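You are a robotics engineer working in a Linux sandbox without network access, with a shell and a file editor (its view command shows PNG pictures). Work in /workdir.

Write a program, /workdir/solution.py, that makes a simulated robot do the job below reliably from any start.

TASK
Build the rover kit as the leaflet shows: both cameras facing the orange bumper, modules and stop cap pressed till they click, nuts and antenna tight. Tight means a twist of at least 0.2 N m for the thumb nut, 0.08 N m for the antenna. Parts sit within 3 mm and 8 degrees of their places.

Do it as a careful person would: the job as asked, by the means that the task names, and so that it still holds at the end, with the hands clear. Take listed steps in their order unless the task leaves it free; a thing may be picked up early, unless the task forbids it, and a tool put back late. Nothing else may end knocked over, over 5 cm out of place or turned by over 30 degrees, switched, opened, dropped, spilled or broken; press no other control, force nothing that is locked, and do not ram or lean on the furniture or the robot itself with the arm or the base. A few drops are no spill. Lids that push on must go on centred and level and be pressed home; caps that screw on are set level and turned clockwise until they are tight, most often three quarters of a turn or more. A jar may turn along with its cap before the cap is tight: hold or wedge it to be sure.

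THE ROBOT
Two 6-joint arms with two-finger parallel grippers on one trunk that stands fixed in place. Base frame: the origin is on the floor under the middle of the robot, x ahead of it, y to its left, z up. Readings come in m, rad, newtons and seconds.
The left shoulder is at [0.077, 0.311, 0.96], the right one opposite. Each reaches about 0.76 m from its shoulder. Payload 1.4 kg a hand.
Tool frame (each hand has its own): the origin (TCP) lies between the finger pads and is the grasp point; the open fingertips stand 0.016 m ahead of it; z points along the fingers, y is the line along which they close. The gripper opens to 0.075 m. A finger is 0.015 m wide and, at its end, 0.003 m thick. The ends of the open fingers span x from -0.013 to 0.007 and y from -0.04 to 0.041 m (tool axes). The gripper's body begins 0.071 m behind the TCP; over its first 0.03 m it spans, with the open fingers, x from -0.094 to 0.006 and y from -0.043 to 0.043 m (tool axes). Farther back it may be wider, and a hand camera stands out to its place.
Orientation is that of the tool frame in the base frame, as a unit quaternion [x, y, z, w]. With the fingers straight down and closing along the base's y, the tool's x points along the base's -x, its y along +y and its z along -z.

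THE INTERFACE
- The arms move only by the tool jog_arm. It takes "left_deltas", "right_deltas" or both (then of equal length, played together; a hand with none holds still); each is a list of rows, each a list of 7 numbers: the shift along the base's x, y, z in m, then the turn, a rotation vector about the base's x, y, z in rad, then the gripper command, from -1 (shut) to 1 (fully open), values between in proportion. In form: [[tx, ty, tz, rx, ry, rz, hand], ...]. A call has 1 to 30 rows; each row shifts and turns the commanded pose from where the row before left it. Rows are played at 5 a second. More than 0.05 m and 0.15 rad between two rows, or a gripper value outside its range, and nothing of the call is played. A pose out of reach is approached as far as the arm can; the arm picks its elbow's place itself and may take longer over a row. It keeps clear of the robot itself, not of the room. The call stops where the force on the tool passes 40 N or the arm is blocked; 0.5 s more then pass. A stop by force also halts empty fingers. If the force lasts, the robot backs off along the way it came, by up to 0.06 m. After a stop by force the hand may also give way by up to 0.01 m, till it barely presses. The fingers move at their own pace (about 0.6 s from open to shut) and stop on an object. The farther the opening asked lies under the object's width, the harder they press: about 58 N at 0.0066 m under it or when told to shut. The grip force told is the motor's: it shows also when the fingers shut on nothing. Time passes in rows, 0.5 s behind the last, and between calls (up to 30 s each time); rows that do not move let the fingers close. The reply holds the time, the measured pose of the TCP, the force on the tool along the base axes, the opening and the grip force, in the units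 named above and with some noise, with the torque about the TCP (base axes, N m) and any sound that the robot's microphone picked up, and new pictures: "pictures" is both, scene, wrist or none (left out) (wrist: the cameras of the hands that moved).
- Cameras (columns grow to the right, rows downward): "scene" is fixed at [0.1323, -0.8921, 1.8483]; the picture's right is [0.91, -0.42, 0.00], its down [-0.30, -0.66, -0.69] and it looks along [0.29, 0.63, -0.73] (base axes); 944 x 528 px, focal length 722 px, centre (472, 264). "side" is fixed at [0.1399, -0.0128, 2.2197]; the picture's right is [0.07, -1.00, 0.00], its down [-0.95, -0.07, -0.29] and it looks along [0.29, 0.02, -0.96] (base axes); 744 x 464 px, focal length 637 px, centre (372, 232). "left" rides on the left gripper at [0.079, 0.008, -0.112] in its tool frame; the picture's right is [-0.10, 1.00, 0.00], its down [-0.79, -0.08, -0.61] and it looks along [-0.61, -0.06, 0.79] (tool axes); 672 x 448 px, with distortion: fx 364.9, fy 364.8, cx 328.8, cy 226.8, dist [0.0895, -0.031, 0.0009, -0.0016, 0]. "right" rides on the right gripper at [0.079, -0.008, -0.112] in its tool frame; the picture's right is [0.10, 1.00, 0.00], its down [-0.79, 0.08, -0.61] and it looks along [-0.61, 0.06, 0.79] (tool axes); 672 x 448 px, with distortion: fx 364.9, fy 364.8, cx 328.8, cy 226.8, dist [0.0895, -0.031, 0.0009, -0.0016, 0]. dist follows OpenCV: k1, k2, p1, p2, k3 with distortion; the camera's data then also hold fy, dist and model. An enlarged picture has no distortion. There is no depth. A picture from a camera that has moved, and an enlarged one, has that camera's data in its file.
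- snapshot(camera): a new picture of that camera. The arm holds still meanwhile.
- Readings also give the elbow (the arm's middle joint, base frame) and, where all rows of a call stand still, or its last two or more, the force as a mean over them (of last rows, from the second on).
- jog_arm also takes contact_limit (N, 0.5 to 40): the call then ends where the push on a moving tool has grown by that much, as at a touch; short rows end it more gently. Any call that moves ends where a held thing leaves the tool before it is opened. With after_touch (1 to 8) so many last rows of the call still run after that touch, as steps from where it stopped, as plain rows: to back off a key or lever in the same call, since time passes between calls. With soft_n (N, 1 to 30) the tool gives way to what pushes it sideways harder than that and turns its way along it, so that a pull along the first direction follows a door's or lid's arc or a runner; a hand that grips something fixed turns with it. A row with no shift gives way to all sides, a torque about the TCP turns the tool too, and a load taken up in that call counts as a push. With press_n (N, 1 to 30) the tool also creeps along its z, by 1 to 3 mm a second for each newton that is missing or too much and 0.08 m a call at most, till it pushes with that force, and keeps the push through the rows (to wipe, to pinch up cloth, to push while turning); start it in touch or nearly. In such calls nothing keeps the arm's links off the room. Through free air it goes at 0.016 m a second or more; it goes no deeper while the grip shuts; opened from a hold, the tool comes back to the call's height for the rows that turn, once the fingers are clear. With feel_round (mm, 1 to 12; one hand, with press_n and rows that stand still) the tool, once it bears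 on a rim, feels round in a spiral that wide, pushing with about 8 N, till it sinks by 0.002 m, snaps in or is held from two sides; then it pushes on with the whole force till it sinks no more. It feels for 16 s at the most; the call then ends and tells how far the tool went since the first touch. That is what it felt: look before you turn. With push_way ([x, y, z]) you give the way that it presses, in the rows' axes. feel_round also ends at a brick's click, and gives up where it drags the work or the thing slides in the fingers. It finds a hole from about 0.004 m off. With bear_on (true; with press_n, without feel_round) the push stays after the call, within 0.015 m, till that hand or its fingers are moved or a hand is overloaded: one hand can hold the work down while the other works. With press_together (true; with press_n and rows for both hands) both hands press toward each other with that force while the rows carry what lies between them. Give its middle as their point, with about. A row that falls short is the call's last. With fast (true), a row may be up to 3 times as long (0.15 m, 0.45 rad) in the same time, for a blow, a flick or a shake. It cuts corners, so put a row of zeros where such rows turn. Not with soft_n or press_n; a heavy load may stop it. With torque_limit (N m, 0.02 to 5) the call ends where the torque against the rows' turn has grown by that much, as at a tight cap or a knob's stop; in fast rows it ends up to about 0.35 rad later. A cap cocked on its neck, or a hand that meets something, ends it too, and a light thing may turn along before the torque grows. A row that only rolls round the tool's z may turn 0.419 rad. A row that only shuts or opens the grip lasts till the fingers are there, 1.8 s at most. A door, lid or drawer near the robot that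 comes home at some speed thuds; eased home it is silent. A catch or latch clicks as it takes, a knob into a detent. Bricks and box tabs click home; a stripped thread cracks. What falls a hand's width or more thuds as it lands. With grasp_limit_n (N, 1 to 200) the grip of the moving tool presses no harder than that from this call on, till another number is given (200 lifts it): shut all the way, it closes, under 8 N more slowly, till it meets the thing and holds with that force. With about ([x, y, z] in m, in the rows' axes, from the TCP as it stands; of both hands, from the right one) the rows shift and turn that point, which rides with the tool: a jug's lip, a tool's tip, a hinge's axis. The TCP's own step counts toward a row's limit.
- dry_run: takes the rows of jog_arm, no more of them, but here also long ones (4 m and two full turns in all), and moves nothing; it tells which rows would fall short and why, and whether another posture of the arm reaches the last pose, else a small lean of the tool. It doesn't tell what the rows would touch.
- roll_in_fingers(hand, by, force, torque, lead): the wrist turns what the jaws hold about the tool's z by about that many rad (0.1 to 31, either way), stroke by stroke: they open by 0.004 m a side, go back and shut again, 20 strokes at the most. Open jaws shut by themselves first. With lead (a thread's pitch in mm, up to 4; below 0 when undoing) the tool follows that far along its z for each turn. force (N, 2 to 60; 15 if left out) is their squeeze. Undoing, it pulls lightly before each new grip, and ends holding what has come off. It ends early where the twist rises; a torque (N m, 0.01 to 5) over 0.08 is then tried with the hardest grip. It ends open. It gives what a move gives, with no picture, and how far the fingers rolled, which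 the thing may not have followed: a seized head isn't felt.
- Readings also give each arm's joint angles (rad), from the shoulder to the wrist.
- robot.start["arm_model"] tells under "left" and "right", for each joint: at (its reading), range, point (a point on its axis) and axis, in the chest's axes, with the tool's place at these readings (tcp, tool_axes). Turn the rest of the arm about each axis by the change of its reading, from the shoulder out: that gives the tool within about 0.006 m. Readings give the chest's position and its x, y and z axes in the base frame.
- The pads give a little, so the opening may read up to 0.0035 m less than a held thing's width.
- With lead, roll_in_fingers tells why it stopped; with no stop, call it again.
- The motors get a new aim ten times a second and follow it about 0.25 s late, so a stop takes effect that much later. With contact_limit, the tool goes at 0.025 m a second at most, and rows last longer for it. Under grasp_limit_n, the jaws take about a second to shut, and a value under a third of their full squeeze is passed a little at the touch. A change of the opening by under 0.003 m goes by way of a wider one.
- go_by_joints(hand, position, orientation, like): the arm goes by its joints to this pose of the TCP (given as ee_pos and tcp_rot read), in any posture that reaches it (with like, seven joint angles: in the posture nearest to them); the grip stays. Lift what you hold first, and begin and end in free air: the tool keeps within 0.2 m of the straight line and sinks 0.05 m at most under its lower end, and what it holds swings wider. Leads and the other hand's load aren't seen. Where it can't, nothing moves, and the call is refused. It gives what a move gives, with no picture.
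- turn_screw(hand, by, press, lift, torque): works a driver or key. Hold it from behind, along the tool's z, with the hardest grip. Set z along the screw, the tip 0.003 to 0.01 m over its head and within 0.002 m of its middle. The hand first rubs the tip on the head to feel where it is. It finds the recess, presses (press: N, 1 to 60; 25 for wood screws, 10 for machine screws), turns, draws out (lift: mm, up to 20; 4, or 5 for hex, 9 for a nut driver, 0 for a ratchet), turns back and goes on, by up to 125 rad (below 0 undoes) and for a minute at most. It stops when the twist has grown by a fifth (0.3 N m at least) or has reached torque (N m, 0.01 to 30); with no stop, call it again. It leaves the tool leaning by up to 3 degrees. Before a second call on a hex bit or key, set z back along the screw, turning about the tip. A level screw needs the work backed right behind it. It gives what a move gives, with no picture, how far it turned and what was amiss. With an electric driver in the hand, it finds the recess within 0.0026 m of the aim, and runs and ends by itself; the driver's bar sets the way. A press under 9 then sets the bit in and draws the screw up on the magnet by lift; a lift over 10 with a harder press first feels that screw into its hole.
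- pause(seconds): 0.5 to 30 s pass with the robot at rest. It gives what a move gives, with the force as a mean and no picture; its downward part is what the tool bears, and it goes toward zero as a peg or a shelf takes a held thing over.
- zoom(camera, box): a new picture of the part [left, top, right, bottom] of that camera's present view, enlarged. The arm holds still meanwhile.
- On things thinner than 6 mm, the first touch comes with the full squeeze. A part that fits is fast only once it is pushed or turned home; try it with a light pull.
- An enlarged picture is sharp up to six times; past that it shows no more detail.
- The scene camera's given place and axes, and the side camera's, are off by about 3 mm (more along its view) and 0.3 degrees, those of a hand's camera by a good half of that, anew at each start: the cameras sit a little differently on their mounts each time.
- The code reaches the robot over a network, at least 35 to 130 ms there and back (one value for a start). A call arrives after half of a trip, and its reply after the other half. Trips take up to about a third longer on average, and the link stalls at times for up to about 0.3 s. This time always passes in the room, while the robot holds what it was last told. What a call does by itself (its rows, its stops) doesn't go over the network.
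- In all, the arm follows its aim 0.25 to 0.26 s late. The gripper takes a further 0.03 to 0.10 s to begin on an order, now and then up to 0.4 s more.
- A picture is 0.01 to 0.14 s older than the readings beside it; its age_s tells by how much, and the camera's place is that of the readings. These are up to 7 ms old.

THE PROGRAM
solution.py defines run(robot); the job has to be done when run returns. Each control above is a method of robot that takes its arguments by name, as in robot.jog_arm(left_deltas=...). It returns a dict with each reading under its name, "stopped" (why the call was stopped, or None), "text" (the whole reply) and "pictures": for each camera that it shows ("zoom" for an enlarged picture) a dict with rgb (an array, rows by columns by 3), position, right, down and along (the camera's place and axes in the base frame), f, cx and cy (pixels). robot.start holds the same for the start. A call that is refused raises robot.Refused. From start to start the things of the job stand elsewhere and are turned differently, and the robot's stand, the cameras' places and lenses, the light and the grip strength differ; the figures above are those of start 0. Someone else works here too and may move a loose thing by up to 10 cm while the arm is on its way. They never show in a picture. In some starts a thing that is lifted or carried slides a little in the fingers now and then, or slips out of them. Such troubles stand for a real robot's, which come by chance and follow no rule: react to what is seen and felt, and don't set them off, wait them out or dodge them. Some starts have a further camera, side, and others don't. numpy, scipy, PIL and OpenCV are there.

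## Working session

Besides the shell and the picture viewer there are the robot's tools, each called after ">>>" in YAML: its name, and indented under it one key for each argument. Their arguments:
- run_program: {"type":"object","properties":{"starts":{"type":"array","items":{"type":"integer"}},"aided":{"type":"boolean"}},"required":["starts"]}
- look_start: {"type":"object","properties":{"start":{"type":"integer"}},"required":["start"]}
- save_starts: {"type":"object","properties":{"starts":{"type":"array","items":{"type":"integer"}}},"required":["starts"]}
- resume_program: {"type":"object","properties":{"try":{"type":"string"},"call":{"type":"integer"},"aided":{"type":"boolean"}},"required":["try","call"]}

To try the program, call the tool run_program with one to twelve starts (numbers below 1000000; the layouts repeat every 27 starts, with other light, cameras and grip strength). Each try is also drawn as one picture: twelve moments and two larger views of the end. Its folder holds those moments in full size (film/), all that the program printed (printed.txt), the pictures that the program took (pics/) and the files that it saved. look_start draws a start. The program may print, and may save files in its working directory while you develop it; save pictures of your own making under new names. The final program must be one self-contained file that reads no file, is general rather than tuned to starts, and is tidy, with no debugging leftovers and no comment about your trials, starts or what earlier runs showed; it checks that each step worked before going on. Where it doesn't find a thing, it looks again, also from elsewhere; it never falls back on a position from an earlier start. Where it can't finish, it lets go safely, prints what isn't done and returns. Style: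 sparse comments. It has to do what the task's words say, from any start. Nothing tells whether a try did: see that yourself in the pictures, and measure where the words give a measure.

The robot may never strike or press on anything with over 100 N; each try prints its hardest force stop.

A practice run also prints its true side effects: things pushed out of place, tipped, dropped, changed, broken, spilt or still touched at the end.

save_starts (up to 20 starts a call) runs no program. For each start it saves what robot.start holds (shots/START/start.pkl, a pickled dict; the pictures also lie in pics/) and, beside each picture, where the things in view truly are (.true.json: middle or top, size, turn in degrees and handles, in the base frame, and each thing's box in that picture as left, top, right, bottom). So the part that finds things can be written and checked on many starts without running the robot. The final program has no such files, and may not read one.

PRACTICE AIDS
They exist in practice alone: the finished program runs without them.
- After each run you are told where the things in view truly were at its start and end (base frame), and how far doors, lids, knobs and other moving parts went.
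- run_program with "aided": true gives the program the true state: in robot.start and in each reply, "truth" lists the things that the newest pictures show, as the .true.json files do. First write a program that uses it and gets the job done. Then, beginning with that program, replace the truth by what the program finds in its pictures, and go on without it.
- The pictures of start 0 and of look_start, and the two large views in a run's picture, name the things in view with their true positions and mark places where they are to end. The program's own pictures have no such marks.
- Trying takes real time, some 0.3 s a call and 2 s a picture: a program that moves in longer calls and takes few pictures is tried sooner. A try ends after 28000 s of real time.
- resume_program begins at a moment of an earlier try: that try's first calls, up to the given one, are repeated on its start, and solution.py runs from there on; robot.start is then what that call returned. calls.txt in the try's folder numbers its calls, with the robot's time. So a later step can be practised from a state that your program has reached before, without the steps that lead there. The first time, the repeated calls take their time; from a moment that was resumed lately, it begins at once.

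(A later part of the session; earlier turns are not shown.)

>>> run_program:
  starts: [114,115,116,117,118,119,120,121,122,123,124,125]

```text
start 114: the program ran to its end; ended at 1225 s after 790 calls; force stops 0; side effects: none; picture: runs/034_start114/film.png
truly, at the start (base frame, m): rover base middle [0.644, 0.036, 0.82], turned -87.0 degrees; short spacer middle [0.458, 0.18, 0.766], turned -88.0 degrees; long spacer middle [0.464, 0.045, 0.773], turned -88.0 degrees; short spacer middle [0.46, 0.135, 0.766], turned -88.0 degrees; long spacer middle [0.466, 0.0, 0.773], turned -88.0 degrees; short spacer middle [0.462, 0.09, 0.766], turned -88.0 degrees; long spacer middle [0.468, -0.045, 0.773], turned -88.0 degrees; plywood deck middle [0.668, 0.268, 0.764], turned -90.0 degrees; top deck middle [0.677, -0.186, 0.767], turned -87.0 degrees; rover battery middle [0.53, 0.332, 0.753], turned -104.0 degrees; rover computer middle [0.69, 0.423, 0.753], turned -117.0 degrees; camera mast middle [0.472, -0.142, 0.799], turned -88.0 degrees; motor driver middle [0.554, 0.431, 0.752], turned -86.0 degrees; stereo camera middle [0.447, -0.234, 0.753], turned -90.0 degrees; thumb nut middle [0.469, -0.389, 0.748], turned -171.0 degrees; thumb nut middle [0.518, -0.339, 0.748], turned -178.0 degrees
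truly, at the end (base frame, m): rover base middle [0.601, 0.042, 0.82], turned -29.0 degrees; short spacer middle [0.639, 0.111, 0.808], turned 20.0 degrees; long spacer middle [0.639, 0.111, 0.856], turned -49.0 degrees; short spacer middle [0.656, -0.013, 0.808], turned -3.0 degrees; long spacer middle [0.656, -0.013, 0.856], turned -71.0 degrees; short spacer middle [0.526, 0.058, 0.808], turned 6.0 degrees; long spacer middle [0.526, 0.058, 0.856], turned -74.0 degrees; plywood deck middle [0.602, 0.042, 0.834], turned -29.0 degrees; top deck middle [0.601, 0.042, 0.892], turned -29.0 degrees; rover battery middle [0.585, 0.011, 0.803], turned -29.0 degrees; rover computer middle [0.611, 0.061, 0.844], turned -29.0 degrees; camera mast middle [0.58, 0.099, 0.937], turned -29.0 degrees; motor driver middle [0.616, 0.069, 0.803], turned -29.0 degrees; stereo camera middle [0.571, -0.014, 0.844], turned -29.0 degrees; thumb nut middle [0.656, -0.012, 0.901], turned -132.0 degrees; thumb nut middle [0.526, 0.058, 0.901], turned -134.0 degrees
5 0.2 -0.2 0.1 -0.5 | off -0.4 -0.2 38.1 -0.2 0.3 -0.7
773/1203     l move n 3 err -0.0 1.1 0.6 0.0 0.1 0.2 w 21.2 e -21
776/1204   track v[775, 776] x1 all 0.73 mast 0.73/270 | moved 0.1 -0.8 -0.5 -0.0 0.2 -0.3 | off -0.1 0.4 23.8 0.0 0.3 -0.1
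777/1208     l move n 16 err 0.2 1.0 -8.1 0.3 0.8 -0.0 push [ 0.   0.  -1.4] F [-0.9, 0.1, -0.7] M [-0.09, -0.03, 0.0] w 20.9 e -19
778/1210     l move n 4 err 0.1 0.4 -1.2 0.2 0.4 0.1 push [ 0  0 -2] F [1.4, -0.7, 3.7] M [0.01, 0.07, -0.04] w 20.9 e -16
779/1211     l move n 2 err 0.1 -0.0 0.5 0.1 -0.0 -0.1 push [ 0.   0.  -0.4] F [-1.2, 1.0, -0.5] M [0.0, -0.05, -0.01] w 20.9 e -16
780/1212     l grip w 39.0 0.1
781/1213     l move n 4 err 0.9 -0.5 -2.7 0.0 0.1 -0.0 w 39.0 e -21
784/1214   track v[783, 784] x4 all 0.72 mast 0.68/264 | moved 0.9 -0.5 0.5 -0.1 -0.1 0.5 | off 0.5 0.3 -0.7 0.1 0.2 0.4
784/1214 ELBOW -36 l move/pick
The rover is built.
786/1224 ==== checkpoint end
790/1225 wall {'jog_arm': 1986, 'pause': 155, 'zoom': 315} cpu 116

start 115: the program ran to its end; ended at 1223 s after 821 calls; force stops 0; side effects: none; picture: runs/034_start115/film.png
truly, at the start (base frame, m): rover base middle [0.628, 0.05, 0.82], turned -88.0 degrees; short spacer middle [0.459, 0.208, 0.766], turned -89.0 degrees; long spacer middle [0.462, 0.074, 0.773], turned -89.0 degrees; short spacer middle [0.46, 0.163, 0.766], turned -89.0 degrees; long spacer middle [0.463, 0.029, 0.773], turned -89.0 degrees; short spacer middle [0.461, 0.119, 0.766], turned -89.0 degrees; long spacer middle [0.463, -0.016, 0.773], turned -89.0 degrees; plywood deck middle [0.668, 0.268, 0.764], turned -94.0 degrees; top deck middle [0.669, -0.18, 0.767], turned -100.0 degrees; rover battery middle [0.5, 0.301, 0.753], turned -74.0 degrees; rover computer middle [0.662, 0.432, 0.753], turned -111.0 degrees; camera mast middle [0.465, -0.114, 0.799], turned -89.0 degrees; motor driver middle [0.555, 0.434, 0.752], turned -63.0 degrees; stereo camera middle [0.473,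 -0.207, 0.753], turned -105.0 degrees; thumb nut middle [0.432, -0.307, 0.748], turned 179.0 degrees; thumb nut middle [0.665, -0.329, 0.748], turned 160.0 degrees
truly, at the end (base frame, m): rover base middle [0.599, 0.038, 0.82], turned -31.0 degrees; short spacer middle [0.64, 0.105, 0.808], turned -16.0 degrees; long spacer middle [0.64, 0.104, 0.856], turned -76.0 degrees; short spacer middle [0.651, -0.02, 0.808], turned -22.0 degrees; long spacer middle [0.651, -0.02, 0.856], turned -78.0 degrees; short spacer middle [0.525, 0.058, 0.808], turned -1.0 degrees; long spacer middle [0.524, 0.058, 0.856], turned -77.0 degrees; plywood deck middle [0.6, 0.038, 0.834], turned -32.0 degrees; top deck middle [0.599, 0.038, 0.892], turned -32.0 degrees; rover battery middle [0.581, 0.009, 0.803], turned -32.0 degrees; rover computer middle [0.611, 0.055, 0.844], turned -32.0 degrees; camera mast middle [0.581, 0.096, 0.937], turned -32.0 degrees; motor driver middle [0.615, 0.064, 0.803], turned -31.0 degrees; stereo camera middle [0.566, -0.016, 0.844], turned -32.0 degrees; thumb nut middle [0.651, -0.019, 0.901], turned -154.0 degrees; thumb nut middle [0.64, 0.105, 0.901], turned 178.0 degrees
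[804, 805] x1 all 0.75 mast 0.74/262 | moved 0.4 -0.2 -1.1 0.0 0.1 -0.1 | off -1.0 0.4 24.7 0.0 0.4 -0.0
806/1204     l move n 1 err -0.3 0.5 0.3 0.0 0.4 0.0 w 21.1 e -33
807/1205     l move n 1 err -0.8 -0.3 -0.6 -0.1 0.0 -0.0 w 21.1 e -32
808/1208     l move n 14 err -0.6 0.0 -8.0 0.6 0.8 -0.1 push [ 0.   0.  -1.4] F [-5.2, 2.6, -1.8] M [-0.02, -0.04, 0.0] w 21.1 e -31
809/1210     l move n 4 err -1.3 -0.1 -0.7 0.1 0.1 -0.1 push [ 0  0 -2] F [0.5, 0.7, 2.7] M [0.03, 0.1, 0.0] w 21.1 e -26
810/1210     l move n 2 err -0.1 -0.1 0.6 -0.0 -0.1 -0.1 push [ 0.   0.  -0.4] F [-7.0, 2.4, -2.8] M [-0.02, -0.1, 0.02] w 21.1 e -26
811/1212     l grip w 46.0 0.0
812/1213     l move n 4 err 1.6 -0.2 0.6 -0.1 -0.1 -0.1 w 46.0 e -34
815/1214   track v[814, 815] x1 all 0.73 mast 0.72/251 | moved 1.1 0.1 0.3 -0.0 -0.1 0.1 | off 0.0 0.1 -0.5 0.1 0.0 -0.1
815/1214 ELBOW -34 l move/align
The rover is built.
817/1222 ==== checkpoint end
821/1223 wall {'jog_arm': 1914, 'pause': 146, 'zoom': 293} cpu 117

start 116: the program ran to its end; ended at 1250 s after 783 calls; force stops 0; side effects: none; picture: runs/034_start116/film.png
truly, at the start (base frame, m): rover base middle [0.637, 0.044, 0.82], turned -96.0 degrees; short spacer middle [0.48, 0.236, 0.766], turned -89.0 degrees; long spacer middle [0.481, 0.101, 0.773], turned -89.0 degrees; short spacer middle [0.481, 0.191, 0.766], turned -89.0 degrees; long spacer middle [0.482, 0.056, 0.773], turned -89.0 degrees; short spacer middle [0.481, 0.146, 0.766], turned -89.0 degrees; long spacer middle [0.482, 0.011, 0.773], turned -89.0 degrees; plywood deck middle [0.7, 0.274, 0.764], turned -90.0 degrees; top deck middle [0.687, -0.208, 0.767], turned -90.0 degrees; rover battery middle [0.499, 0.324, 0.753], turned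 -88.0 degrees; rover computer middle [0.626, 0.429, 0.753], turned -98.0 degrees; camera mast middle [0.483, -0.087, 0.799], turned -89.0 degrees; motor driver middle [0.533, 0.416, 0.752], turned -119.0 degrees; stereo camera middle [0.472, -0.177, 0.753], turned -76.0 degrees; thumb nut middle [0.504, -0.403, 0.748], turned 175.0 degrees; thumb nut middle [0.443, -0.26, 0.748], turned 178.0 degrees
truly, at the end (base frame, m): rover base middle [0.622, 0.042, 0.82], turned -30.0 degrees; short spacer middle [0.662, 0.11, 0.808], turned 16.0 degrees; long spacer middle [0.661, 0.109, 0.856], turned -74.0 degrees; short spacer middle [0.675, -0.014, 0.808], turned -22.0 degrees; long spacer middle [0.675, -0.015, 0.856], turned -80.0 degrees; short spacer middle [0.547, 0.06, 0.808], turned -27.0 degrees; long spacer middle [0.546, 0.06, 0.856], turned -69.0 degrees; plywood deck middle [0.622, 0.042, 0.834], turned -30.0 degrees; top deck middle [0.622, 0.042, 0.892], turned -30.0 degrees; rover battery middle [0.604, 0.012, 0.803], turned -30.0 degrees; rover computer middle [0.632, 0.059, 0.844], turned -30.0 degrees; camera mast middle [0.602, 0.1, 0.937], turned -30.0 degrees; motor driver middle [0.637, 0.068, 0.803], turned -30.0 degrees; stereo camera middle [0.59, -0.013, 0.844], turned -30.0 degrees; thumb nut middle [0.547, 0.06, 0.901], turned -135.0 degrees; thumb nut middle [0.675, -0.014, 0.901], turned -163.0 degrees
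0.7 -0.0 -0.8 -0.1 -0.0 -0.0 w 21.2 e -45
768/1228   track v[767, 768] x1 all 0.74 mast 0.73/277 | moved -0.2 -0.6 1.3 -0.0 -0.0 -0.1 | off 0.5 -0.8 24.2 -0.1 -0.0 -0.1
769/1229     l move n 1 err -0.1 0.1 -1.7 -0.1 0.1 0.2 w 21.2 e -43
770/1232     l move n 14 err 0.4 -0.3 -7.7 0.3 0.7 -0.3 push [ 0.   0.  -1.4] F [-5.9, 1.8, -2.1] M [-0.01, -0.09, -0.04] w 21.2 e -42
771/1234     l move n 4 err -0.4 0.1 -1.3 0.2 0.1 -0.1 push [ 0  0 -2] F [7.2, -1.4, 3.8] M [-0.01, 0.14, 0.02] w 21.2 e -36
772/1235     l move n 2 err 0.2 -0.2 -0.1 -0.1 -0.1 0.0 push [ 0.   0.  -0.4] F [0.8, 0.6, 0.4] M [0.01, -0.01, -0.03] w 21.2 e -36
773/1236     l grip w 46.2 0.1
774/1238     l move n 4 err 0.6 -0.5 -1.8 0.0 -0.1 0.0 w 46.2 e -44
777/1239   track v[776, 777] x4 all 0.73 mast 0.67/260 | moved 1.1 -0.2 0.7 0.2 -0.2 -0.1 | off 0.7 0.3 -0.6 0.4 -0.2 -0.3
777/1239 ELBOW -45 l move/align
The rover is built.
779/1249 ==== checkpoint end
783/1250 wall {'jog_arm': 2176, 'pause': 147, 'zoom': 287} cpu 110

start 117: the program ran to its end; ended at 1286 s after 855 calls; force stops 0; side effects: none; picture: runs/034_start117/film.png
truly, at the start (base frame, m): rover base middle [0.666, 0.035, 0.82], turned -82.0 degrees; short spacer middle [0.496, 0.228, 0.766], turned -91.0 degrees; long spacer middle [0.493, 0.093, 0.773], turned -91.0 degrees; short spacer middle [0.495, 0.183, 0.766], turned -91.0 degrees; long spacer middle [0.492, 0.048, 0.773], turned -91.0 degrees; short spacer middle [0.494, 0.138, 0.766], turned -91.0 degrees; long spacer middle [0.49, 0.003, 0.773], turned -91.0 degrees; plywood deck middle [0.673, 0.265, 0.764], turned -97.0 degrees; top deck middle [0.681, -0.201, 0.767], turned -93.0 degrees; rover battery middle [0.455, 0.355, 0.753], turned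 -62.0 degrees; rover computer middle [0.69, 0.438, 0.753], turned -85.0 degrees; camera mast middle [0.488, -0.095, 0.799], turned -91.0 degrees; motor driver middle [0.531, 0.308, 0.752], turned -97.0 degrees; stereo camera middle [0.474, -0.239, 0.753], turned -82.0 degrees; thumb nut middle [0.465, -0.341, 0.748], turned 157.0 degrees; thumb nut middle [0.53, -0.377, 0.748], turned 160.0 degrees
truly, at the end (base frame, m): rover base middle [0.632, 0.037, 0.82], turned -30.0 degrees; short spacer middle [0.67, 0.105, 0.808], turned 23.0 degrees; long spacer middle [0.67, 0.104, 0.856], turned -87.0 degrees; short spacer middle [0.685, -0.019, 0.808], turned -25.0 degrees; long spacer middle [0.685, -0.02, 0.856], turned -82.0 degrees; short spacer middle [0.556, 0.054, 0.808], turned -29.0 degrees; long spacer middle [0.556, 0.054, 0.856], turned -32.0 degrees; plywood deck middle [0.632, 0.037, 0.834], turned -30.0 degrees; top deck middle [0.631, 0.037, 0.892], turned -30.0 degrees; rover battery middle [0.614, 0.007, 0.803], turned -30.0 degrees; rover computer middle [0.642, 0.054, 0.844], turned -29.0 degrees; camera mast middle [0.611, 0.094, 0.937], turned -30.0 degrees; motor driver middle [0.646, 0.063, 0.803], turned -30.0 degrees; stereo camera middle [0.6, -0.018, 0.844], turned -30.0 degrees; thumb nut middle [0.556, 0.055, 0.901], turned -166.0 degrees; thumb nut middle [0.685, -0.019, 0.901], turned -167.0 degrees
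 v[838, 839] x1 all 0.75 mast 0.75/256 | moved 1.2 -0.4 0.4 -0.0 -0.0 0.0 | off 1.6 -0.8 25.8 -0.0 -0.0 0.0
840/1266     l move n 2 err 1.0 -0.5 -0.0 0.0 -0.1 -0.1 w 21.0 e -37
841/1267     l move n 1 err 0.8 0.7 -1.6 0.3 0.1 0.3 w 21.0 e -36
842/1271     l move n 14 err 0.4 0.1 -9.8 0.4 1.2 0.1 push [ 0.   0.  -1.4] F [-7.6, 2.4, -2.6] M [-0.01, -0.14, 0.02] w 21.0 e -36
843/1272     l move n 3 err -1.3 0.9 -0.9 0.1 0.0 0.2 push [ 0  0 -2] F [4.2, -1.2, 2.9] M [0.07, 0.07, 0.02] w 21.0 e -29
844/1273     l move n 2 err -0.4 -0.1 0.0 -0.0 -0.3 0.0 push [ 0.   0.  -0.4] F [1.5, 0.7, 0.1] M [-0.02, -0.03, 0.02] w 21.0 e -28
845/1274     l grip w 45.9 0.0
846/1275     l move n 4 err -0.3 -0.4 1.2 -0.2 -0.4 -0.1 w 45.9 e -34
849/1276   track v[848, 849] x1 all 0.74 mast 0.71/235 | moved 1.2 -0.2 0.1 0.1 0.0 0.1 | off -0.0 0.8 -0.9 0.3 0.0 0.1
849/1276 ELBOW -38 l move/align
The rover is built.
851/1284 ==== checkpoint end
855/1285 wall {'jog_arm': 2155, 'pause': 167, 'zoom': 311} cpu 112

start 118: the program ran to its end; ended at 1331 s after 888 calls; force stops 0; side effects: none; picture: runs/034_start118/film.png
truly, at the start (base frame, m): rover base middle [0.683, 0.042, 0.82], turned -97.0 degrees; short spacer middle [0.458, 0.201, 0.766], turned -84.0 degrees; long spacer middle [0.472, 0.066, 0.773], turned -84.0 degrees; short spacer middle [0.463, 0.156, 0.766], turned -84.0 degrees; long spacer middle [0.477, 0.022, 0.773], turned -84.0 degrees; short spacer middle [0.468, 0.111, 0.766], turned -84.0 degrees; long spacer middle [0.482, -0.023, 0.773], turned -84.0 degrees; plywood deck middle [0.68, 0.272, 0.764], turned -97.0 degrees; top deck middle [0.692, -0.188, 0.767], turned -99.0 degrees; rover battery middle [0.485, 0.292, 0.753], turned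 -119.0 degrees; rover computer middle [0.661, 0.433, 0.753], turned -86.0 degrees; camera mast middle [0.492, -0.121, 0.799], turned -84.0 degrees; motor driver middle [0.439, 0.377, 0.752], turned -93.0 degrees; stereo camera middle [0.465, -0.253, 0.753], turned -62.0 degrees; thumb nut middle [0.443, -0.346, 0.748], turned 147.0 degrees; thumb nut middle [0.534, -0.305, 0.748], turned -159.0 degrees
truly, at the end (base frame, m): rover base middle [0.609, 0.049, 0.82], turned -31.0 degrees; short spacer middle [0.65, 0.116, 0.808], turned 12.0 degrees; long spacer middle [0.649, 0.116, 0.856], turned -47.0 degrees; short spacer middle [0.661, -0.008, 0.808], turned -4.0 degrees; long spacer middle [0.662, -0.008, 0.856], turned -77.0 degrees; short spacer middle [0.535, 0.069, 0.808], turned 3.0 degrees; long spacer middle [0.534, 0.068, 0.856], turned -72.0 degrees; plywood deck middle [0.609, 0.049, 0.834], turned -31.0 degrees; top deck middle [0.609, 0.049, 0.892], turned -31.0 degrees; rover battery middle [0.591, 0.02, 0.803], turned -31.0 degrees; rover computer middle [0.619, 0.066, 0.844], turned -31.0 degrees; camera mast middle [0.589, 0.107, 0.937], turned -30.0 degrees; motor driver middle [0.625, 0.075, 0.803], turned -30.0 degrees; stereo camera middle [0.576, -0.006, 0.844], turned -31.0 degrees; thumb nut middle [0.534, 0.068, 0.901], turned -174.0 degrees; thumb nut middle [0.661, -0.008, 0.901], turned -132.0 degrees
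 move n 3 err 1.5 -0.4 -0.1 -0.1 0.1 -0.0 w 20.9 e -30
873/1311   track v[872, 873] x1 all 0.75 mast 0.75/257 | moved 0.5 0.4 0.1 0.1 0.0 -0.0 | off 2.0 0.0 23.6 0.0 0.1 -0.1
874/1312     l move n 1 err 0.5 -0.5 -0.2 -0.1 0.1 -0.2 w 20.9 e -28
875/1316     l move n 14 err 0.1 1.0 -5.1 0.2 0.4 0.3 push [ 0.   0.  -1.4] F [-8.1, 1.7, -3.1] M [-0.02, -0.06, 0.05] w 20.9 e -26
876/1317     l move n 4 err -1.1 0.1 -2.1 0.2 0.1 0.3 push [ 0  0 -2] F [-0.8, 0.0, 0.8] M [0.03, -0.05, 0.02] w 20.9 e -22
877/1318     l move n 2 err -0.8 -0.0 1.1 -0.3 -0.6 -0.0 push [ 0.   0.  -0.4] F [3.8, -0.8, 1.9] M [0.03, 0.05, 0.0] w 20.9 e -20
878/1319     l grip w 39.0 0.1
879/1320     l move n 4 err 0.4 -1.1 -2.1 -0.1 -0.2 -0.1 w 39.0 e -26
882/1322   track v[881, 882] x1 all 0.75 mast 0.70/243 | moved 0.8 -0.4 0.3 0.0 0.0 0.3 | off -0.2 0.2 -1.8 0.2 0.1 0.5
882/1322 ELBOW -39 l move/pick
The rover is built.
884/1329 ==== checkpoint end
888/1330 wall {'jog_arm': 2158, 'pause': 159, 'zoom': 325} cpu 126

start 119: the program ran to its end; ended at 1256 s after 812 calls; force stops 0; side effects: none; picture: runs/034_start119/film.png
truly, at the start (base frame, m): rover base middle [0.636, 0.031, 0.82], turned -93.0 degrees; short spacer middle [0.455, 0.18, 0.766], turned -86.0 degrees; long spacer middle [0.465, 0.045, 0.773], turned -86.0 degrees; short spacer middle [0.459, 0.135, 0.766], turned -86.0 degrees; long spacer middle [0.468, 0.0, 0.773], turned -86.0 degrees; short spacer middle [0.462, 0.09, 0.766], turned -86.0 degrees; long spacer middle [0.471, -0.045, 0.773], turned -86.0 degrees; plywood deck middle [0.664, 0.258, 0.764], turned -84.0 degrees; top deck middle [0.681, -0.194, 0.767], turned -87.0 degrees; rover battery middle [0.446, 0.277, 0.753], turned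 -94.0 degrees; rover computer middle [0.638, 0.431, 0.753], turned -93.0 degrees; camera mast middle [0.478, -0.142, 0.799], turned -86.0 degrees; motor driver middle [0.531, 0.437, 0.752], turned -116.0 degrees; stereo camera middle [0.535, -0.152, 0.753], turned -87.0 degrees; thumb nut middle [0.483, -0.346, 0.748], turned -173.0 degrees; thumb nut middle [0.56, -0.387, 0.748], turned 167.0 degrees
truly, at the end (base frame, m): rover base middle [0.601, 0.041, 0.82], turned -30.0 degrees; short spacer middle [0.641, 0.108, 0.808], turned -2.0 degrees; long spacer middle [0.64, 0.108, 0.856], turned -84.0 degrees; short spacer middle [0.654, -0.015, 0.808], turned 11.0 degrees; long spacer middle [0.654, -0.016, 0.856], turned -97.0 degrees; short spacer middle [0.526, 0.059, 0.808], turned 6.0 degrees; long spacer middle [0.526, 0.059, 0.856], turned -76.0 degrees; plywood deck middle [0.601, 0.041, 0.834], turned -30.0 degrees; top deck middle [0.601, 0.041, 0.892], turned -30.0 degrees; rover battery middle [0.584, 0.011, 0.803], turned -30.0 degrees; rover computer middle [0.612, 0.058, 0.844], turned -30.0 degrees; camera mast middle [0.581, 0.098, 0.937], turned -30.0 degrees; motor driver middle [0.616, 0.067, 0.803], turned -30.0 degrees; stereo camera middle [0.569, -0.014, 0.844], turned -30.0 degrees; thumb nut middle [0.526, 0.059, 0.901], turned -129.0 degrees; thumb nut middle [0.654, -0.016, 0.901], turned -157.0 degrees
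.8 -0.5 0.9 0.4 -0.0 | off -1.8 1.8 35.0 0.6 0.5 0.0
795/1236     l move n 3 err -0.3 0.0 1.7 0.0 -0.0 0.1 w 21.3 e -17
798/1237   track v[797, 798] x1 all 0.74 mast 0.74/247 | moved 0.3 0.3 0.7 -0.0 -0.0 -0.0 | off 0.2 0.2 26.2 0.0 -0.0 0.1
799/1241     l move n 17 err -0.6 1.0 -6.9 0.3 0.6 0.2 push [ 0.   0.  -1.4] F [1.2, 0.0, -0.5] M [-0.02, -0.03, -0.01] w 21.3 e -14
800/1242     l move n 4 err -0.8 1.6 -1.9 0.4 0.2 0.2 push [ 0  0 -2] F [-3.8, 2.3, 0.5] M [0.08, -0.06, 0.06] w 21.3 e -11
801/1243     l move n 2 err 0.2 -0.2 0.6 0.0 -0.2 0.1 push [ 0.   0.  -0.4] F [0.0, 0.6, 0.5] M [0.05, -0.02, -0.03] w 21.3 e -11
802/1244     l grip w 39.0 0.0
803/1246     l move n 4 err 0.9 -2.1 3.0 -0.2 -0.4 -0.2 w 39.0 e -17
806/1247   track v[805, 806] x1 all 0.72 mast 0.70/233 | moved 0.6 -1.0 0.1 0.4 -0.3 -0.2 | off 0.1 0.9 -1.8 0.8 -0.1 -0.2
806/1247 ELBOW -33 l move/pick
The rover is built.
808/1255 ==== checkpoint end
812/1256 wall {'jog_arm': 2047, 'pause': 151, 'zoom': 299} cpu 134

start 120: the program ran to its end; ended at 1178 s after 780 calls; force stops 0; side effects: none; picture: runs/034_start120/film.png
truly, at the start (base frame, m): rover base middle [0.69, 0.049, 0.82], turned -88.0 degrees; short spacer middle [0.444, 0.203, 0.766], turned -85.0 degrees; long spacer middle [0.455, 0.068, 0.773], turned -85.0 degrees; short spacer middle [0.447, 0.158, 0.766], turned -85.0 degrees; long spacer middle [0.458, 0.024, 0.773], turned -85.0 degrees; short spacer middle [0.451, 0.113, 0.766], turned -85.0 degrees; long spacer middle [0.462, -0.021, 0.773], turned -85.0 degrees; plywood deck middle [0.668, 0.268, 0.764], turned -90.0 degrees; top deck middle [0.675, -0.187, 0.767], turned -91.0 degrees; rover battery middle [0.512, 0.309, 0.753], turned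 -121.0 degrees; rover computer middle [0.617, 0.436, 0.753], turned -100.0 degrees; camera mast middle [0.47, -0.119, 0.799], turned -85.0 degrees; motor driver middle [0.484, 0.415, 0.752], turned -108.0 degrees; stereo camera middle [0.438, -0.25, 0.753], turned -96.0 degrees; thumb nut middle [0.535, -0.381, 0.748], turned 169.0 degrees; thumb nut middle [0.626, -0.385, 0.748], turned -162.0 degrees
truly, at the end (base frame, m): rover base middle [0.594, 0.034, 0.82], turned -29.0 degrees; short spacer middle [0.633, 0.102, 0.808], turned -3.0 degrees; long spacer middle [0.632, 0.102, 0.856], turned -62.0 degrees; short spacer middle [0.647, -0.022, 0.808], turned -17.0 degrees; long spacer middle [0.648, -0.022, 0.856], turned -73.0 degrees; short spacer middle [0.518, 0.052, 0.808], turned 6.0 degrees; long spacer middle [0.518, 0.052, 0.856], turned -75.0 degrees; plywood deck middle [0.594, 0.034, 0.834], turned -30.0 degrees; top deck middle [0.594, 0.034, 0.892], turned -29.0 degrees; rover battery middle [0.576, 0.004, 0.803], turned -30.0 degrees; rover computer middle [0.604, 0.051, 0.844], turned -30.0 degrees; camera mast middle [0.573, 0.092, 0.937], turned -29.0 degrees; motor driver middle [0.609, 0.06, 0.803], turned -29.0 degrees; stereo camera middle [0.562, -0.021, 0.844], turned -30.0 degrees; thumb nut middle [0.632, 0.102, 0.901], turned -133.0 degrees; thumb nut middle [0.519, 0.051, 0.901], turned -118.0 degrees
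 v[763, 764] x1 all 0.73 mast 0.74/273 | moved -0.6 0.2 -1.1 0.0 0.2 0.1 | off -1.3 0.0 22.5 -0.1 0.5 0.1
765/1159     l move n 1 err -0.6 -0.2 -0.5 0.2 0.1 0.2 w 20.9 e -26
766/1160     l move n 1 err -0.8 -0.4 -0.5 0.3 0.1 0.0 w 20.9 e -26
767/1164     l move n 14 err -1.2 -1.0 -7.4 0.3 0.5 -0.2 push [ 0.   0.  -1.4] F [-3.7, 1.8, -1.8] M [-0.03, -0.09, 0.04] w 20.9 e -24
768/1165     l move n 4 err -0.3 1.1 -2.0 -0.2 0.2 0.0 push [ 0  0 -2] F [3.4, -1.2, 2.6] M [0.04, 0.01, 0.03] w 20.9 e -20
769/1166     l move n 2 err -0.0 0.4 0.4 -0.2 -0.2 -0.0 push [ 0.   0.  -0.4] F [0.2, -0.2, -0.4] M [-0.01, 0.02, 0.01] w 20.9 e -19
770/1167     l grip w 39.1 0.0
771/1168     l move n 4 err 0.2 0.7 0.3 -0.2 -0.3 0.0 w 39.1 e -25
774/1169   track v[773, 774] x1 all 0.72 mast 0.69/245 | moved 0.7 -0.2 0.1 0.3 -0.1 0.2 | off 0.4 0.3 -1.9 0.1 0.1 0.1
774/1169 ELBOW -29 l move/pick
The rover is built.
776/1177 ==== checkpoint end
780/1178 wall {'jog_arm': 1915, 'pause': 142, 'zoom': 297} cpu 115

start 121: the program ran to its end; ended at 1322 s after 854 calls; force stops 0; side effects: none; picture: runs/034_start121/film.png
truly, at the start (base frame, m): rover base middle [0.623, 0.04, 0.82], turned -86.0 degrees; short spacer middle [0.471, 0.197, 0.766], turned -89.0 degrees; long spacer middle [0.473, 0.062, 0.773], turned -89.0 degrees; short spacer middle [0.471, 0.152, 0.766], turned -89.0 degrees; long spacer middle [0.474, 0.017, 0.773], turned -89.0 degrees; short spacer middle [0.472, 0.107, 0.766], turned -89.0 degrees; long spacer middle [0.475, -0.028, 0.773], turned -89.0 degrees; plywood deck middle [0.711, 0.28, 0.764], turned -89.0 degrees; top deck middle [0.658, -0.197, 0.767], turned -90.0 degrees; rover battery middle [0.494, 0.285, 0.753], turned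 -78.0 degrees; rover computer middle [0.698, 0.433, 0.753], turned -104.0 degrees; camera mast middle [0.477, -0.126, 0.799], turned -89.0 degrees; motor driver middle [0.494, 0.441, 0.752], turned -95.0 degrees; stereo camera middle [0.471, -0.226, 0.753], turned -95.0 degrees; thumb nut middle [0.448, -0.368, 0.748], turned 178.0 degrees; thumb nut middle [0.529, -0.352, 0.748], turned 157.0 degrees
truly, at the end (base frame, m): rover base middle [0.612, 0.044, 0.82], turned -29.0 degrees; short spacer middle [0.65, 0.113, 0.808], turned -13.0 degrees; long spacer middle [0.649, 0.113, 0.856], turned -50.0 degrees; short spacer middle [0.666, -0.011, 0.808], turned -4.0 degrees; long spacer middle [0.666, -0.011, 0.856], turned -69.0 degrees; short spacer middle [0.536, 0.06, 0.808], turned 5.0 degrees; long spacer middle [0.536, 0.06, 0.856], turned -76.0 degrees; plywood deck middle [0.612, 0.044, 0.834], turned -29.0 degrees; top deck middle [0.611, 0.044, 0.892], turned -28.0 degrees; rover battery middle [0.595, 0.013, 0.803], turned -29.0 degrees; rover computer middle [0.622, 0.062, 0.844], turned -29.0 degrees; camera mast middle [0.59, 0.101, 0.937], turned -29.0 degrees; motor driver middle [0.626, 0.07, 0.803], turned -28.0 degrees; stereo camera middle [0.581, -0.012, 0.844], turned -29.0 degrees; thumb nut middle [0.536, 0.06, 0.901], turned -133.0 degrees; thumb nut middle [0.666, -0.011, 0.901], turned 154.0 degrees
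7, 838] x1 all 0.74 mast 0.75/272 | moved 0.1 -1.2 -1.0 -0.1 0.1 -0.0 | off -0.7 -0.7 22.4 -0.1 0.2 -0.2
839/1302     l move n 1 err 0.0 -0.8 0.7 -0.2 0.0 -0.2 w 20.9 e -31
840/1303     l move n 1 err 0.0 -0.8 0.7 -0.2 0.0 -0.2 w 20.9 e -31
841/1307     l move n 15 err -0.5 0.1 -7.2 0.3 0.5 0.0 push [ 0.   0.  -1.4] F [0.7, -0.3, 0.6] M [0.02, 0.02, -0.01] w 20.9 e -29
842/1308     l move n 4 err -0.9 0.4 -1.8 0.3 0.2 0.0 push [ 0  0 -2] F [2.6, -0.8, 1.7] M [0.04, 0.02, 0.02] w 20.9 e -25
843/1309     l move n 2 err -0.2 -0.1 0.3 -0.1 -0.2 -0.0 push [ 0.   0.  -0.4] F [-2.3, 1.2, -2.1] M [-0.04, -0.09, 0.03] w 20.9 e -24
844/1310     l grip w 39.1 0.0
845/1312     l move n 4 err -1.3 0.3 0.2 -0.0 -0.0 0.1 w 39.1 e -30
848/1313   track v[847, 848] x1 all 0.73 mast 0.72/252 | moved 0.5 -1.0 0.6 -0.3 -0.0 0.5 | off -0.2 0.4 -1.2 -0.1 0.2 0.3
848/1313 ELBOW -39 l move/pick
The rover is built.
850/1321 ==== checkpoint end
854/1322 wall {'jog_arm': 2097, 'pause': 158, 'zoom': 327} cpu 130

start 122: the program ran to its end; ended at 1254 s after 820 calls; force stops 0; side effects: none; picture: runs/034_start122/film.png
truly, at the start (base frame, m): rover base middle [0.679, 0.043, 0.82], turned -88.0 degrees; short spacer middle [0.481, 0.236, 0.766], turned -86.0 degrees; long spacer middle [0.49, 0.101, 0.773], turned -86.0 degrees; short spacer middle [0.484, 0.191, 0.766], turned -86.0 degrees; long spacer middle [0.493, 0.056, 0.773], turned -86.0 degrees; short spacer middle [0.487, 0.146, 0.766], turned -86.0 degrees; long spacer middle [0.495, 0.011, 0.773], turned -86.0 degrees; plywood deck middle [0.68, 0.276, 0.764], turned -95.0 degrees; top deck middle [0.682, -0.194, 0.767], turned -88.0 degrees; rover battery middle [0.518, 0.333, 0.753], turned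 -77.0 degrees; rover computer middle [0.621, 0.432, 0.753], turned -88.0 degrees; camera mast middle [0.502, -0.087, 0.799], turned -86.0 degrees; motor driver middle [0.467, 0.436, 0.752], turned -123.0 degrees; stereo camera middle [0.452, -0.25, 0.753], turned -64.0 degrees; thumb nut middle [0.44, -0.366, 0.748], turned 160.0 degrees; thumb nut middle [0.508, -0.348, 0.748], turned 143.0 degrees
truly, at the end (base frame, m): rover base middle [0.635, 0.041, 0.82], turned -30.0 degrees; short spacer middle [0.675, 0.109, 0.808], turned 15.0 degrees; long spacer middle [0.674, 0.109, 0.856], turned -77.0 degrees; short spacer middle [0.688, -0.016, 0.808], turned -10.0 degrees; long spacer middle [0.688, -0.016, 0.856], turned -77.0 degrees; short spacer middle [0.56, 0.059, 0.808], turned -2.0 degrees; long spacer middle [0.56, 0.059, 0.856], turned -90.0 degrees; plywood deck middle [0.636, 0.041, 0.834], turned -30.0 degrees; top deck middle [0.635, 0.041, 0.892], turned -30.0 degrees; rover battery middle [0.618, 0.011, 0.803], turned -30.0 degrees; rover computer middle [0.646, 0.057, 0.844], turned -30.0 degrees; camera mast middle [0.615, 0.098, 0.937], turned -30.0 degrees; motor driver middle [0.65, 0.067, 0.803], turned -30.0 degrees; stereo camera middle [0.604, -0.014, 0.844], turned -29.0 degrees; thumb nut middle [0.674, 0.109, 0.901], turned -148.0 degrees; thumb nut middle [0.688, -0.015, 0.901], turned 176.0 degrees
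3, 804] x1 all 0.75 mast 0.76/266 | moved 0.3 -0.0 0.5 0.0 -0.0 -0.1 | off -1.4 -0.2 22.1 0.2 0.3 0.1
805/1234     l move n 1 err -0.2 -0.8 0.3 -0.2 -0.0 -0.1 w 21.3 e -35
806/1235     l move n 1 err -0.1 1.3 -0.8 0.1 0.2 -0.0 w 21.3 e -35
807/1238     l move n 14 err -0.0 0.6 -7.7 0.2 0.7 -0.0 push [ 0.   0.  -1.4] F [-0.4, 0.5, -1.0] M [-0.04, -0.09, -0.04] w 21.3 e -34
808/1240     l move n 4 err -0.5 0.3 -1.7 0.3 0.2 -0.0 push [ 0  0 -2] F [3.2, -1.0, 2.0] M [0.02, 0.02, -0.03] w 21.3 e -29
809/1241     l move n 2 err -0.2 -0.2 0.3 -0.1 -0.1 0.1 push [ 0.   0.  -0.4] F [1.2, 0.1, 0.4] M [0.03, 0.01, -0.02] w 21.3 e -29
810/1242     l grip w 39.1 0.1
811/1243     l move n 4 err 0.5 -0.4 0.6 -0.0 0.0 -0.0 w 39.1 e -37
814/1244   track v[813, 814] x1 all 0.74 mast 0.72/273 | moved 0.4 -0.6 -0.2 0.1 -0.0 0.6 | off -0.2 0.3 -1.9 0.4 0.1 0.5
814/1244 ELBOW -37 l move/rise
The rover is built.
816/1252 ==== checkpoint end
820/1253 wall {'jog_arm': 2092, 'pause': 150, 'zoom': 294} cpu 109

start 123: the program ran to its end; ended at 1227 s after 808 calls; force stops 0; side effects: none; picture: runs/034_start123/film.png
truly, at the start (base frame, m): rover base middle [0.623, 0.054, 0.82], turned -91.0 degrees; short spacer middle [0.448, 0.232, 0.766], turned -86.0 degrees; long spacer middle [0.457, 0.097, 0.773], turned -86.0 degrees; short spacer middle [0.451, 0.187, 0.766], turned -86.0 degrees; long spacer middle [0.46, 0.052, 0.773], turned -86.0 degrees; short spacer middle [0.454, 0.142, 0.766], turned -86.0 degrees; long spacer middle [0.464, 0.008, 0.773], turned -86.0 degrees; plywood deck middle [0.665, 0.271, 0.764], turned -84.0 degrees; top deck middle [0.663, -0.191, 0.767], turned -84.0 degrees; rover battery middle [0.468, 0.329, 0.753], turned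 -74.0 degrees; rover computer middle [0.649, 0.429, 0.753], turned -87.0 degrees; camera mast middle [0.47, -0.09, 0.799], turned -86.0 degrees; motor driver middle [0.483, 0.422, 0.752], turned -67.0 degrees; stereo camera middle [0.474, -0.2, 0.753], turned -82.0 degrees; thumb nut middle [0.583, -0.387, 0.748], turned -177.0 degrees; thumb nut middle [0.501, -0.359, 0.748], turned -163.0 degrees
truly, at the end (base frame, m): rover base middle [0.6, 0.045, 0.82], turned -31.0 degrees; short spacer middle [0.64, 0.112, 0.808], turned -17.0 degrees; long spacer middle [0.64, 0.112, 0.856], turned -84.0 degrees; short spacer middle [0.652, -0.012, 0.808], turned -19.0 degrees; long spacer middle [0.652, -0.012, 0.856], turned -77.0 degrees; short spacer middle [0.525, 0.063, 0.808], turned -48.0 degrees; long spacer middle [0.524, 0.063, 0.856], turned -77.0 degrees; plywood deck middle [0.6, 0.045, 0.834], turned -31.0 degrees; top deck middle [0.599, 0.045, 0.892], turned -31.0 degrees; rover battery middle [0.582, 0.015, 0.803], turned -31.0 degrees; rover computer middle [0.61, 0.061, 0.844], turned -31.0 degrees; camera mast middle [0.58, 0.103, 0.937], turned -31.0 degrees; motor driver middle [0.615, 0.071, 0.803], turned -31.0 degrees; stereo camera middle [0.567, -0.01, 0.844], turned -31.0 degrees; thumb nut middle [0.525, 0.063, 0.901], turned -129.0 degrees; thumb nut middle [0.652, -0.012, 0.901], turned -130.0 degrees
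 v[791, 792] x1 all 0.73 mast 0.73/264 | moved 0.2 -0.0 -0.9 0.0 0.1 -0.1 | off 0.2 0.9 23.5 0.2 -0.0 0.1
793/1208     l move n 1 err -1.1 -0.5 1.4 -0.2 -0.1 -0.2 w 21.2 e -23
794/1208     l move n 1 err -0.6 0.0 1.0 -0.1 0.1 0.2 w 21.2 e -24
795/1212     l move n 15 err -0.4 -0.0 -8.3 0.3 0.6 -0.2 push [ 0.   0.  -1.4] F [-0.6, 0.9, -0.2] M [-0.03, -0.06, 0.02] w 21.2 e -22
796/1213     l move n 4 err -0.5 0.5 -1.6 0.0 0.0 0.1 push [ 0  0 -2] F [-1.1, 0.7, 3.4] M [0.09, 0.14, -0.01] w 21.2 e -18
797/1214     l move n 2 err -0.2 0.1 0.6 -0.2 -0.2 -0.1 push [ 0.   0.  -0.4] F [1.5, -1.2, 1.7] M [0.0, 0.03, 0.03] w 21.2 e -18
798/1215     l grip w 46.3 0.0
799/1217     l move n 4 err 1.4 -0.5 0.7 -0.0 -0.1 0.1 w 46.3 e -24
802/1218   track v[801, 802] x1 all 0.73 mast 0.72/241 | moved 0.5 -0.3 0.9 0.2 0.1 0.0 | off 0.3 0.0 -0.7 0.2 0.1 -0.0
802/1218 ELBOW -25 l move/align
The rover is built.
804/1226 ==== checkpoint end
808/1227 wall {'jog_arm': 2066, 'pause': 164, 'zoom': 313} cpu 110

start 124: the program ran to its end; ended at 1173 s after 785 calls; force stops 0; side effects: none; picture: runs/034_start124/film.png
truly, at the start (base frame, m): rover base middle [0.617, 0.028, 0.82], turned -89.0 degrees; short spacer middle [0.473, 0.191, 0.766], turned -92.0 degrees; long spacer middle [0.468, 0.056, 0.773], turned -92.0 degrees; short spacer middle [0.471, 0.146, 0.766], turned -92.0 degrees; long spacer middle [0.467, 0.011, 0.773], turned -92.0 degrees; short spacer middle [0.47, 0.101, 0.766], turned -92.0 degrees; long spacer middle [0.465, -0.034, 0.773], turned -92.0 degrees; plywood deck middle [0.645, 0.26, 0.764], turned -78.0 degrees; top deck middle [0.671, -0.202, 0.767], turned -88.0 degrees; rover battery middle [0.46, 0.29, 0.753], turned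 -87.0 degrees; rover computer middle [0.629, 0.43, 0.753], turned -82.0 degrees; camera mast middle [0.462, -0.132, 0.799], turned -92.0 degrees; motor driver middle [0.462, 0.415, 0.752], turned -67.0 degrees; stereo camera middle [0.433, -0.254, 0.753], turned -91.0 degrees; thumb nut middle [0.527, -0.384, 0.748], turned 158.0 degrees; thumb nut middle [0.525, -0.333, 0.748], turned 165.0 degrees
truly, at the end (base frame, m): rover base middle [0.605, 0.03, 0.82], turned -29.0 degrees; short spacer middle [0.644, 0.098, 0.808], turned -18.0 degrees; long spacer middle [0.643, 0.098, 0.856], turned -68.0 degrees; short spacer middle [0.659, -0.026, 0.808], turned -20.0 degrees; long spacer middle [0.659, -0.026, 0.856], turned -81.0 degrees; short spacer middle [0.53, 0.047, 0.808], turned 0.0 degrees; long spacer middle [0.529, 0.047, 0.856], turned -80.0 degrees; plywood deck middle [0.605, 0.03, 0.834], turned -30.0 degrees; top deck middle [0.605, 0.03, 0.892], turned -29.0 degrees; rover battery middle [0.588, -0.001, 0.803], turned -29.0 degrees; rover computer middle [0.616, 0.047, 0.844], turned -30.0 degrees; camera mast middle [0.584, 0.087, 0.937], turned -29.0 degrees; motor driver middle [0.62, 0.056, 0.803], turned -29.0 degrees; stereo camera middle [0.574, -0.026, 0.844], turned -30.0 degrees; thumb nut middle [0.643, 0.098, 0.901], turned -151.0 degrees; thumb nut middle [0.53, 0.047, 0.901], turned -157.0 degrees
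8, 769] x1 all 0.74 mast 0.73/278 | moved 0.0 -0.4 -1.1 -0.0 0.1 -0.0 | off -0.6 -0.7 21.4 -0.0 0.4 -0.3
770/1153     l move n 1 err -0.7 -0.1 0.1 0.0 0.3 -0.2 w 21.0 e -31
771/1154     l move n 1 err -0.1 -0.3 -0.5 0.2 0.0 0.2 w 21.0 e -31
772/1157     l move n 14 err -0.6 -0.9 -6.8 0.1 0.6 0.1 push [ 0.   0.  -1.4] F [-2.3, 1.9, -1.1] M [-0.01, -0.08, 0.01] w 21.0 e -29
773/1159     l move n 4 err -1.2 0.3 -0.8 0.0 0.0 -0.1 push [ 0  0 -2] F [3.4, -2.1, 2.6] M [0.06, 0.03, 0.03] w 21.0 e -24
774/1160     l move n 2 err -0.0 0.3 0.3 0.1 -0.1 -0.0 push [ 0.   0.  -0.4] F [-0.3, -0.5, -0.5] M [-0.03, 0.04, 0.0] w 21.0 e -24
775/1161     l grip w 39.0 0.1
776/1162     l move n 4 err 1.1 -0.7 1.0 -0.2 -0.3 0.1 w 39.0 e -31
779/1163   track v[778, 779] x1 all 0.73 mast 0.70/265 | moved 0.7 -0.2 -1.1 0.1 -0.0 0.3 | off -0.2 0.5 -1.9 0.2 0.0 0.1
779/1163 ELBOW -37 l move/pick
The rover is built.
781/1171 ==== checkpoint end
785/1172 wall {'jog_arm': 1997, 'pause': 154, 'zoom': 301} cpu 101

start 125: the program ran to its end; ended at 1178 s after 794 calls; force stops 0; side effects: none; picture: runs/034_start125/film.png
truly, at the start (base frame, m): rover base middle [0.653, 0.057, 0.82], turned -93.0 degrees; short spacer middle [0.489, 0.222, 0.766], turned -96.0 degrees; long spacer middle [0.476, 0.088, 0.773], turned -96.0 degrees; short spacer middle [0.485, 0.177, 0.766], turned -96.0 degrees; long spacer middle [0.472, 0.043, 0.773], turned -96.0 degrees; short spacer middle [0.481, 0.132, 0.766], turned -96.0 degrees; long spacer middle [0.468, -0.002, 0.773], turned -96.0 degrees; plywood deck middle [0.667, 0.275, 0.764], turned -93.0 degrees; top deck middle [0.675, -0.171, 0.767], turned -88.0 degrees; rover battery middle [0.506, 0.338, 0.753],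 turned -95.0 degrees; rover computer middle [0.616, 0.43, 0.753], turned -85.0 degrees; camera mast middle [0.458, -0.1, 0.799], turned -96.0 degrees; motor driver middle [0.452, 0.429, 0.752], turned -72.0 degrees; stereo camera middle [0.427, -0.266, 0.753], turned -89.0 degrees; thumb nut middle [0.437, -0.343, 0.748], turned 158.0 degrees; thumb nut middle [0.517, -0.329, 0.748], turned 164.0 degrees
truly, at the end (base frame, m): rover base middle [0.61, 0.041, 0.82], turned -31.0 degrees; short spacer middle [0.651, 0.108, 0.808], turned -28.0 degrees; long spacer middle [0.65, 0.107, 0.856], turned -75.0 degrees; short spacer middle [0.662, -0.017, 0.808], turned -31.0 degrees; long spacer middle [0.662, -0.017, 0.856], turned -74.0 degrees; short spacer middle [0.535, 0.061, 0.808], turned -10.0 degrees; long spacer middle [0.534, 0.06, 0.856], turned -95.0 degrees; plywood deck middle [0.61, 0.04, 0.834], turned -31.0 degrees; top deck middle [0.61, 0.041, 0.892], turned -31.0 degrees; rover battery middle [0.592, 0.011, 0.803], turned -31.0 degrees; rover computer middle [0.621, 0.057, 0.844], turned -31.0 degrees; camera mast middle [0.59, 0.098, 0.937], turned -31.0 degrees; motor driver middle [0.625, 0.066, 0.803], turned -31.0 degrees; stereo camera middle [0.577, -0.015, 0.844], turned -31.0 degrees; thumb nut middle [0.65, 0.108, 0.901], turned -161.0 degrees; thumb nut middle [0.662, -0.016, 0.901], turned -168.0 degrees
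-1.6 0.6 -0.1 0.1 | off -0.1 1.4 35.4 0.6 0.2 -0.4
777/1157     l move n 3 err 0.1 0.0 -1.0 0.1 -0.1 0.0 w 20.8 e -34
780/1158   track v[779, 780] x1 all 0.74 mast 0.72/274 | moved -0.1 0.2 0.2 0.1 0.1 0.0 | off 0.2 0.4 22.9 0.2 0.0 -0.0
781/1162     l move n 16 err -0.2 -0.3 -8.7 0.7 0.7 0.2 push [ 0.   0.  -1.4] F [-8.0, 2.2, -3.9] M [-0.11, -0.11, -0.03] w 20.8 e -32
782/1163     l move n 4 err -0.7 0.7 -1.4 0.0 0.1 0.2 push [ 0  0 -2] F [7.2, -2.5, 3.2] M [0.02, 0.03, 0.02] w 20.8 e -27
783/1164     l move n 2 err 0.1 0.1 0.2 -0.2 -0.1 0.3 push [ 0.   0.  -0.4] F [4.9, -2.2, 1.8] M [-0.01, 0.01, 0.04] w 20.8 e -26
784/1165     l grip w 39.2 0.0
785/1167     l move n 4 err 1.1 -0.6 0.4 -0.1 -0.4 -0.1 w 39.2 e -33
788/1168   track v[787, 788] x4 all 0.72 mast 0.65/270 | moved 0.4 -0.2 -0.6 0.5 -0.1 -0.1 | off -0.0 0.7 -2.0 0.6 -0.1 -0.2
788/1168 ELBOW -34 l move/align
The rover is built.
790/1177 ==== checkpoint end
794/1178 wall {'jog_arm': 1993, 'pause': 145, 'zoom': 287} cpu 113
```

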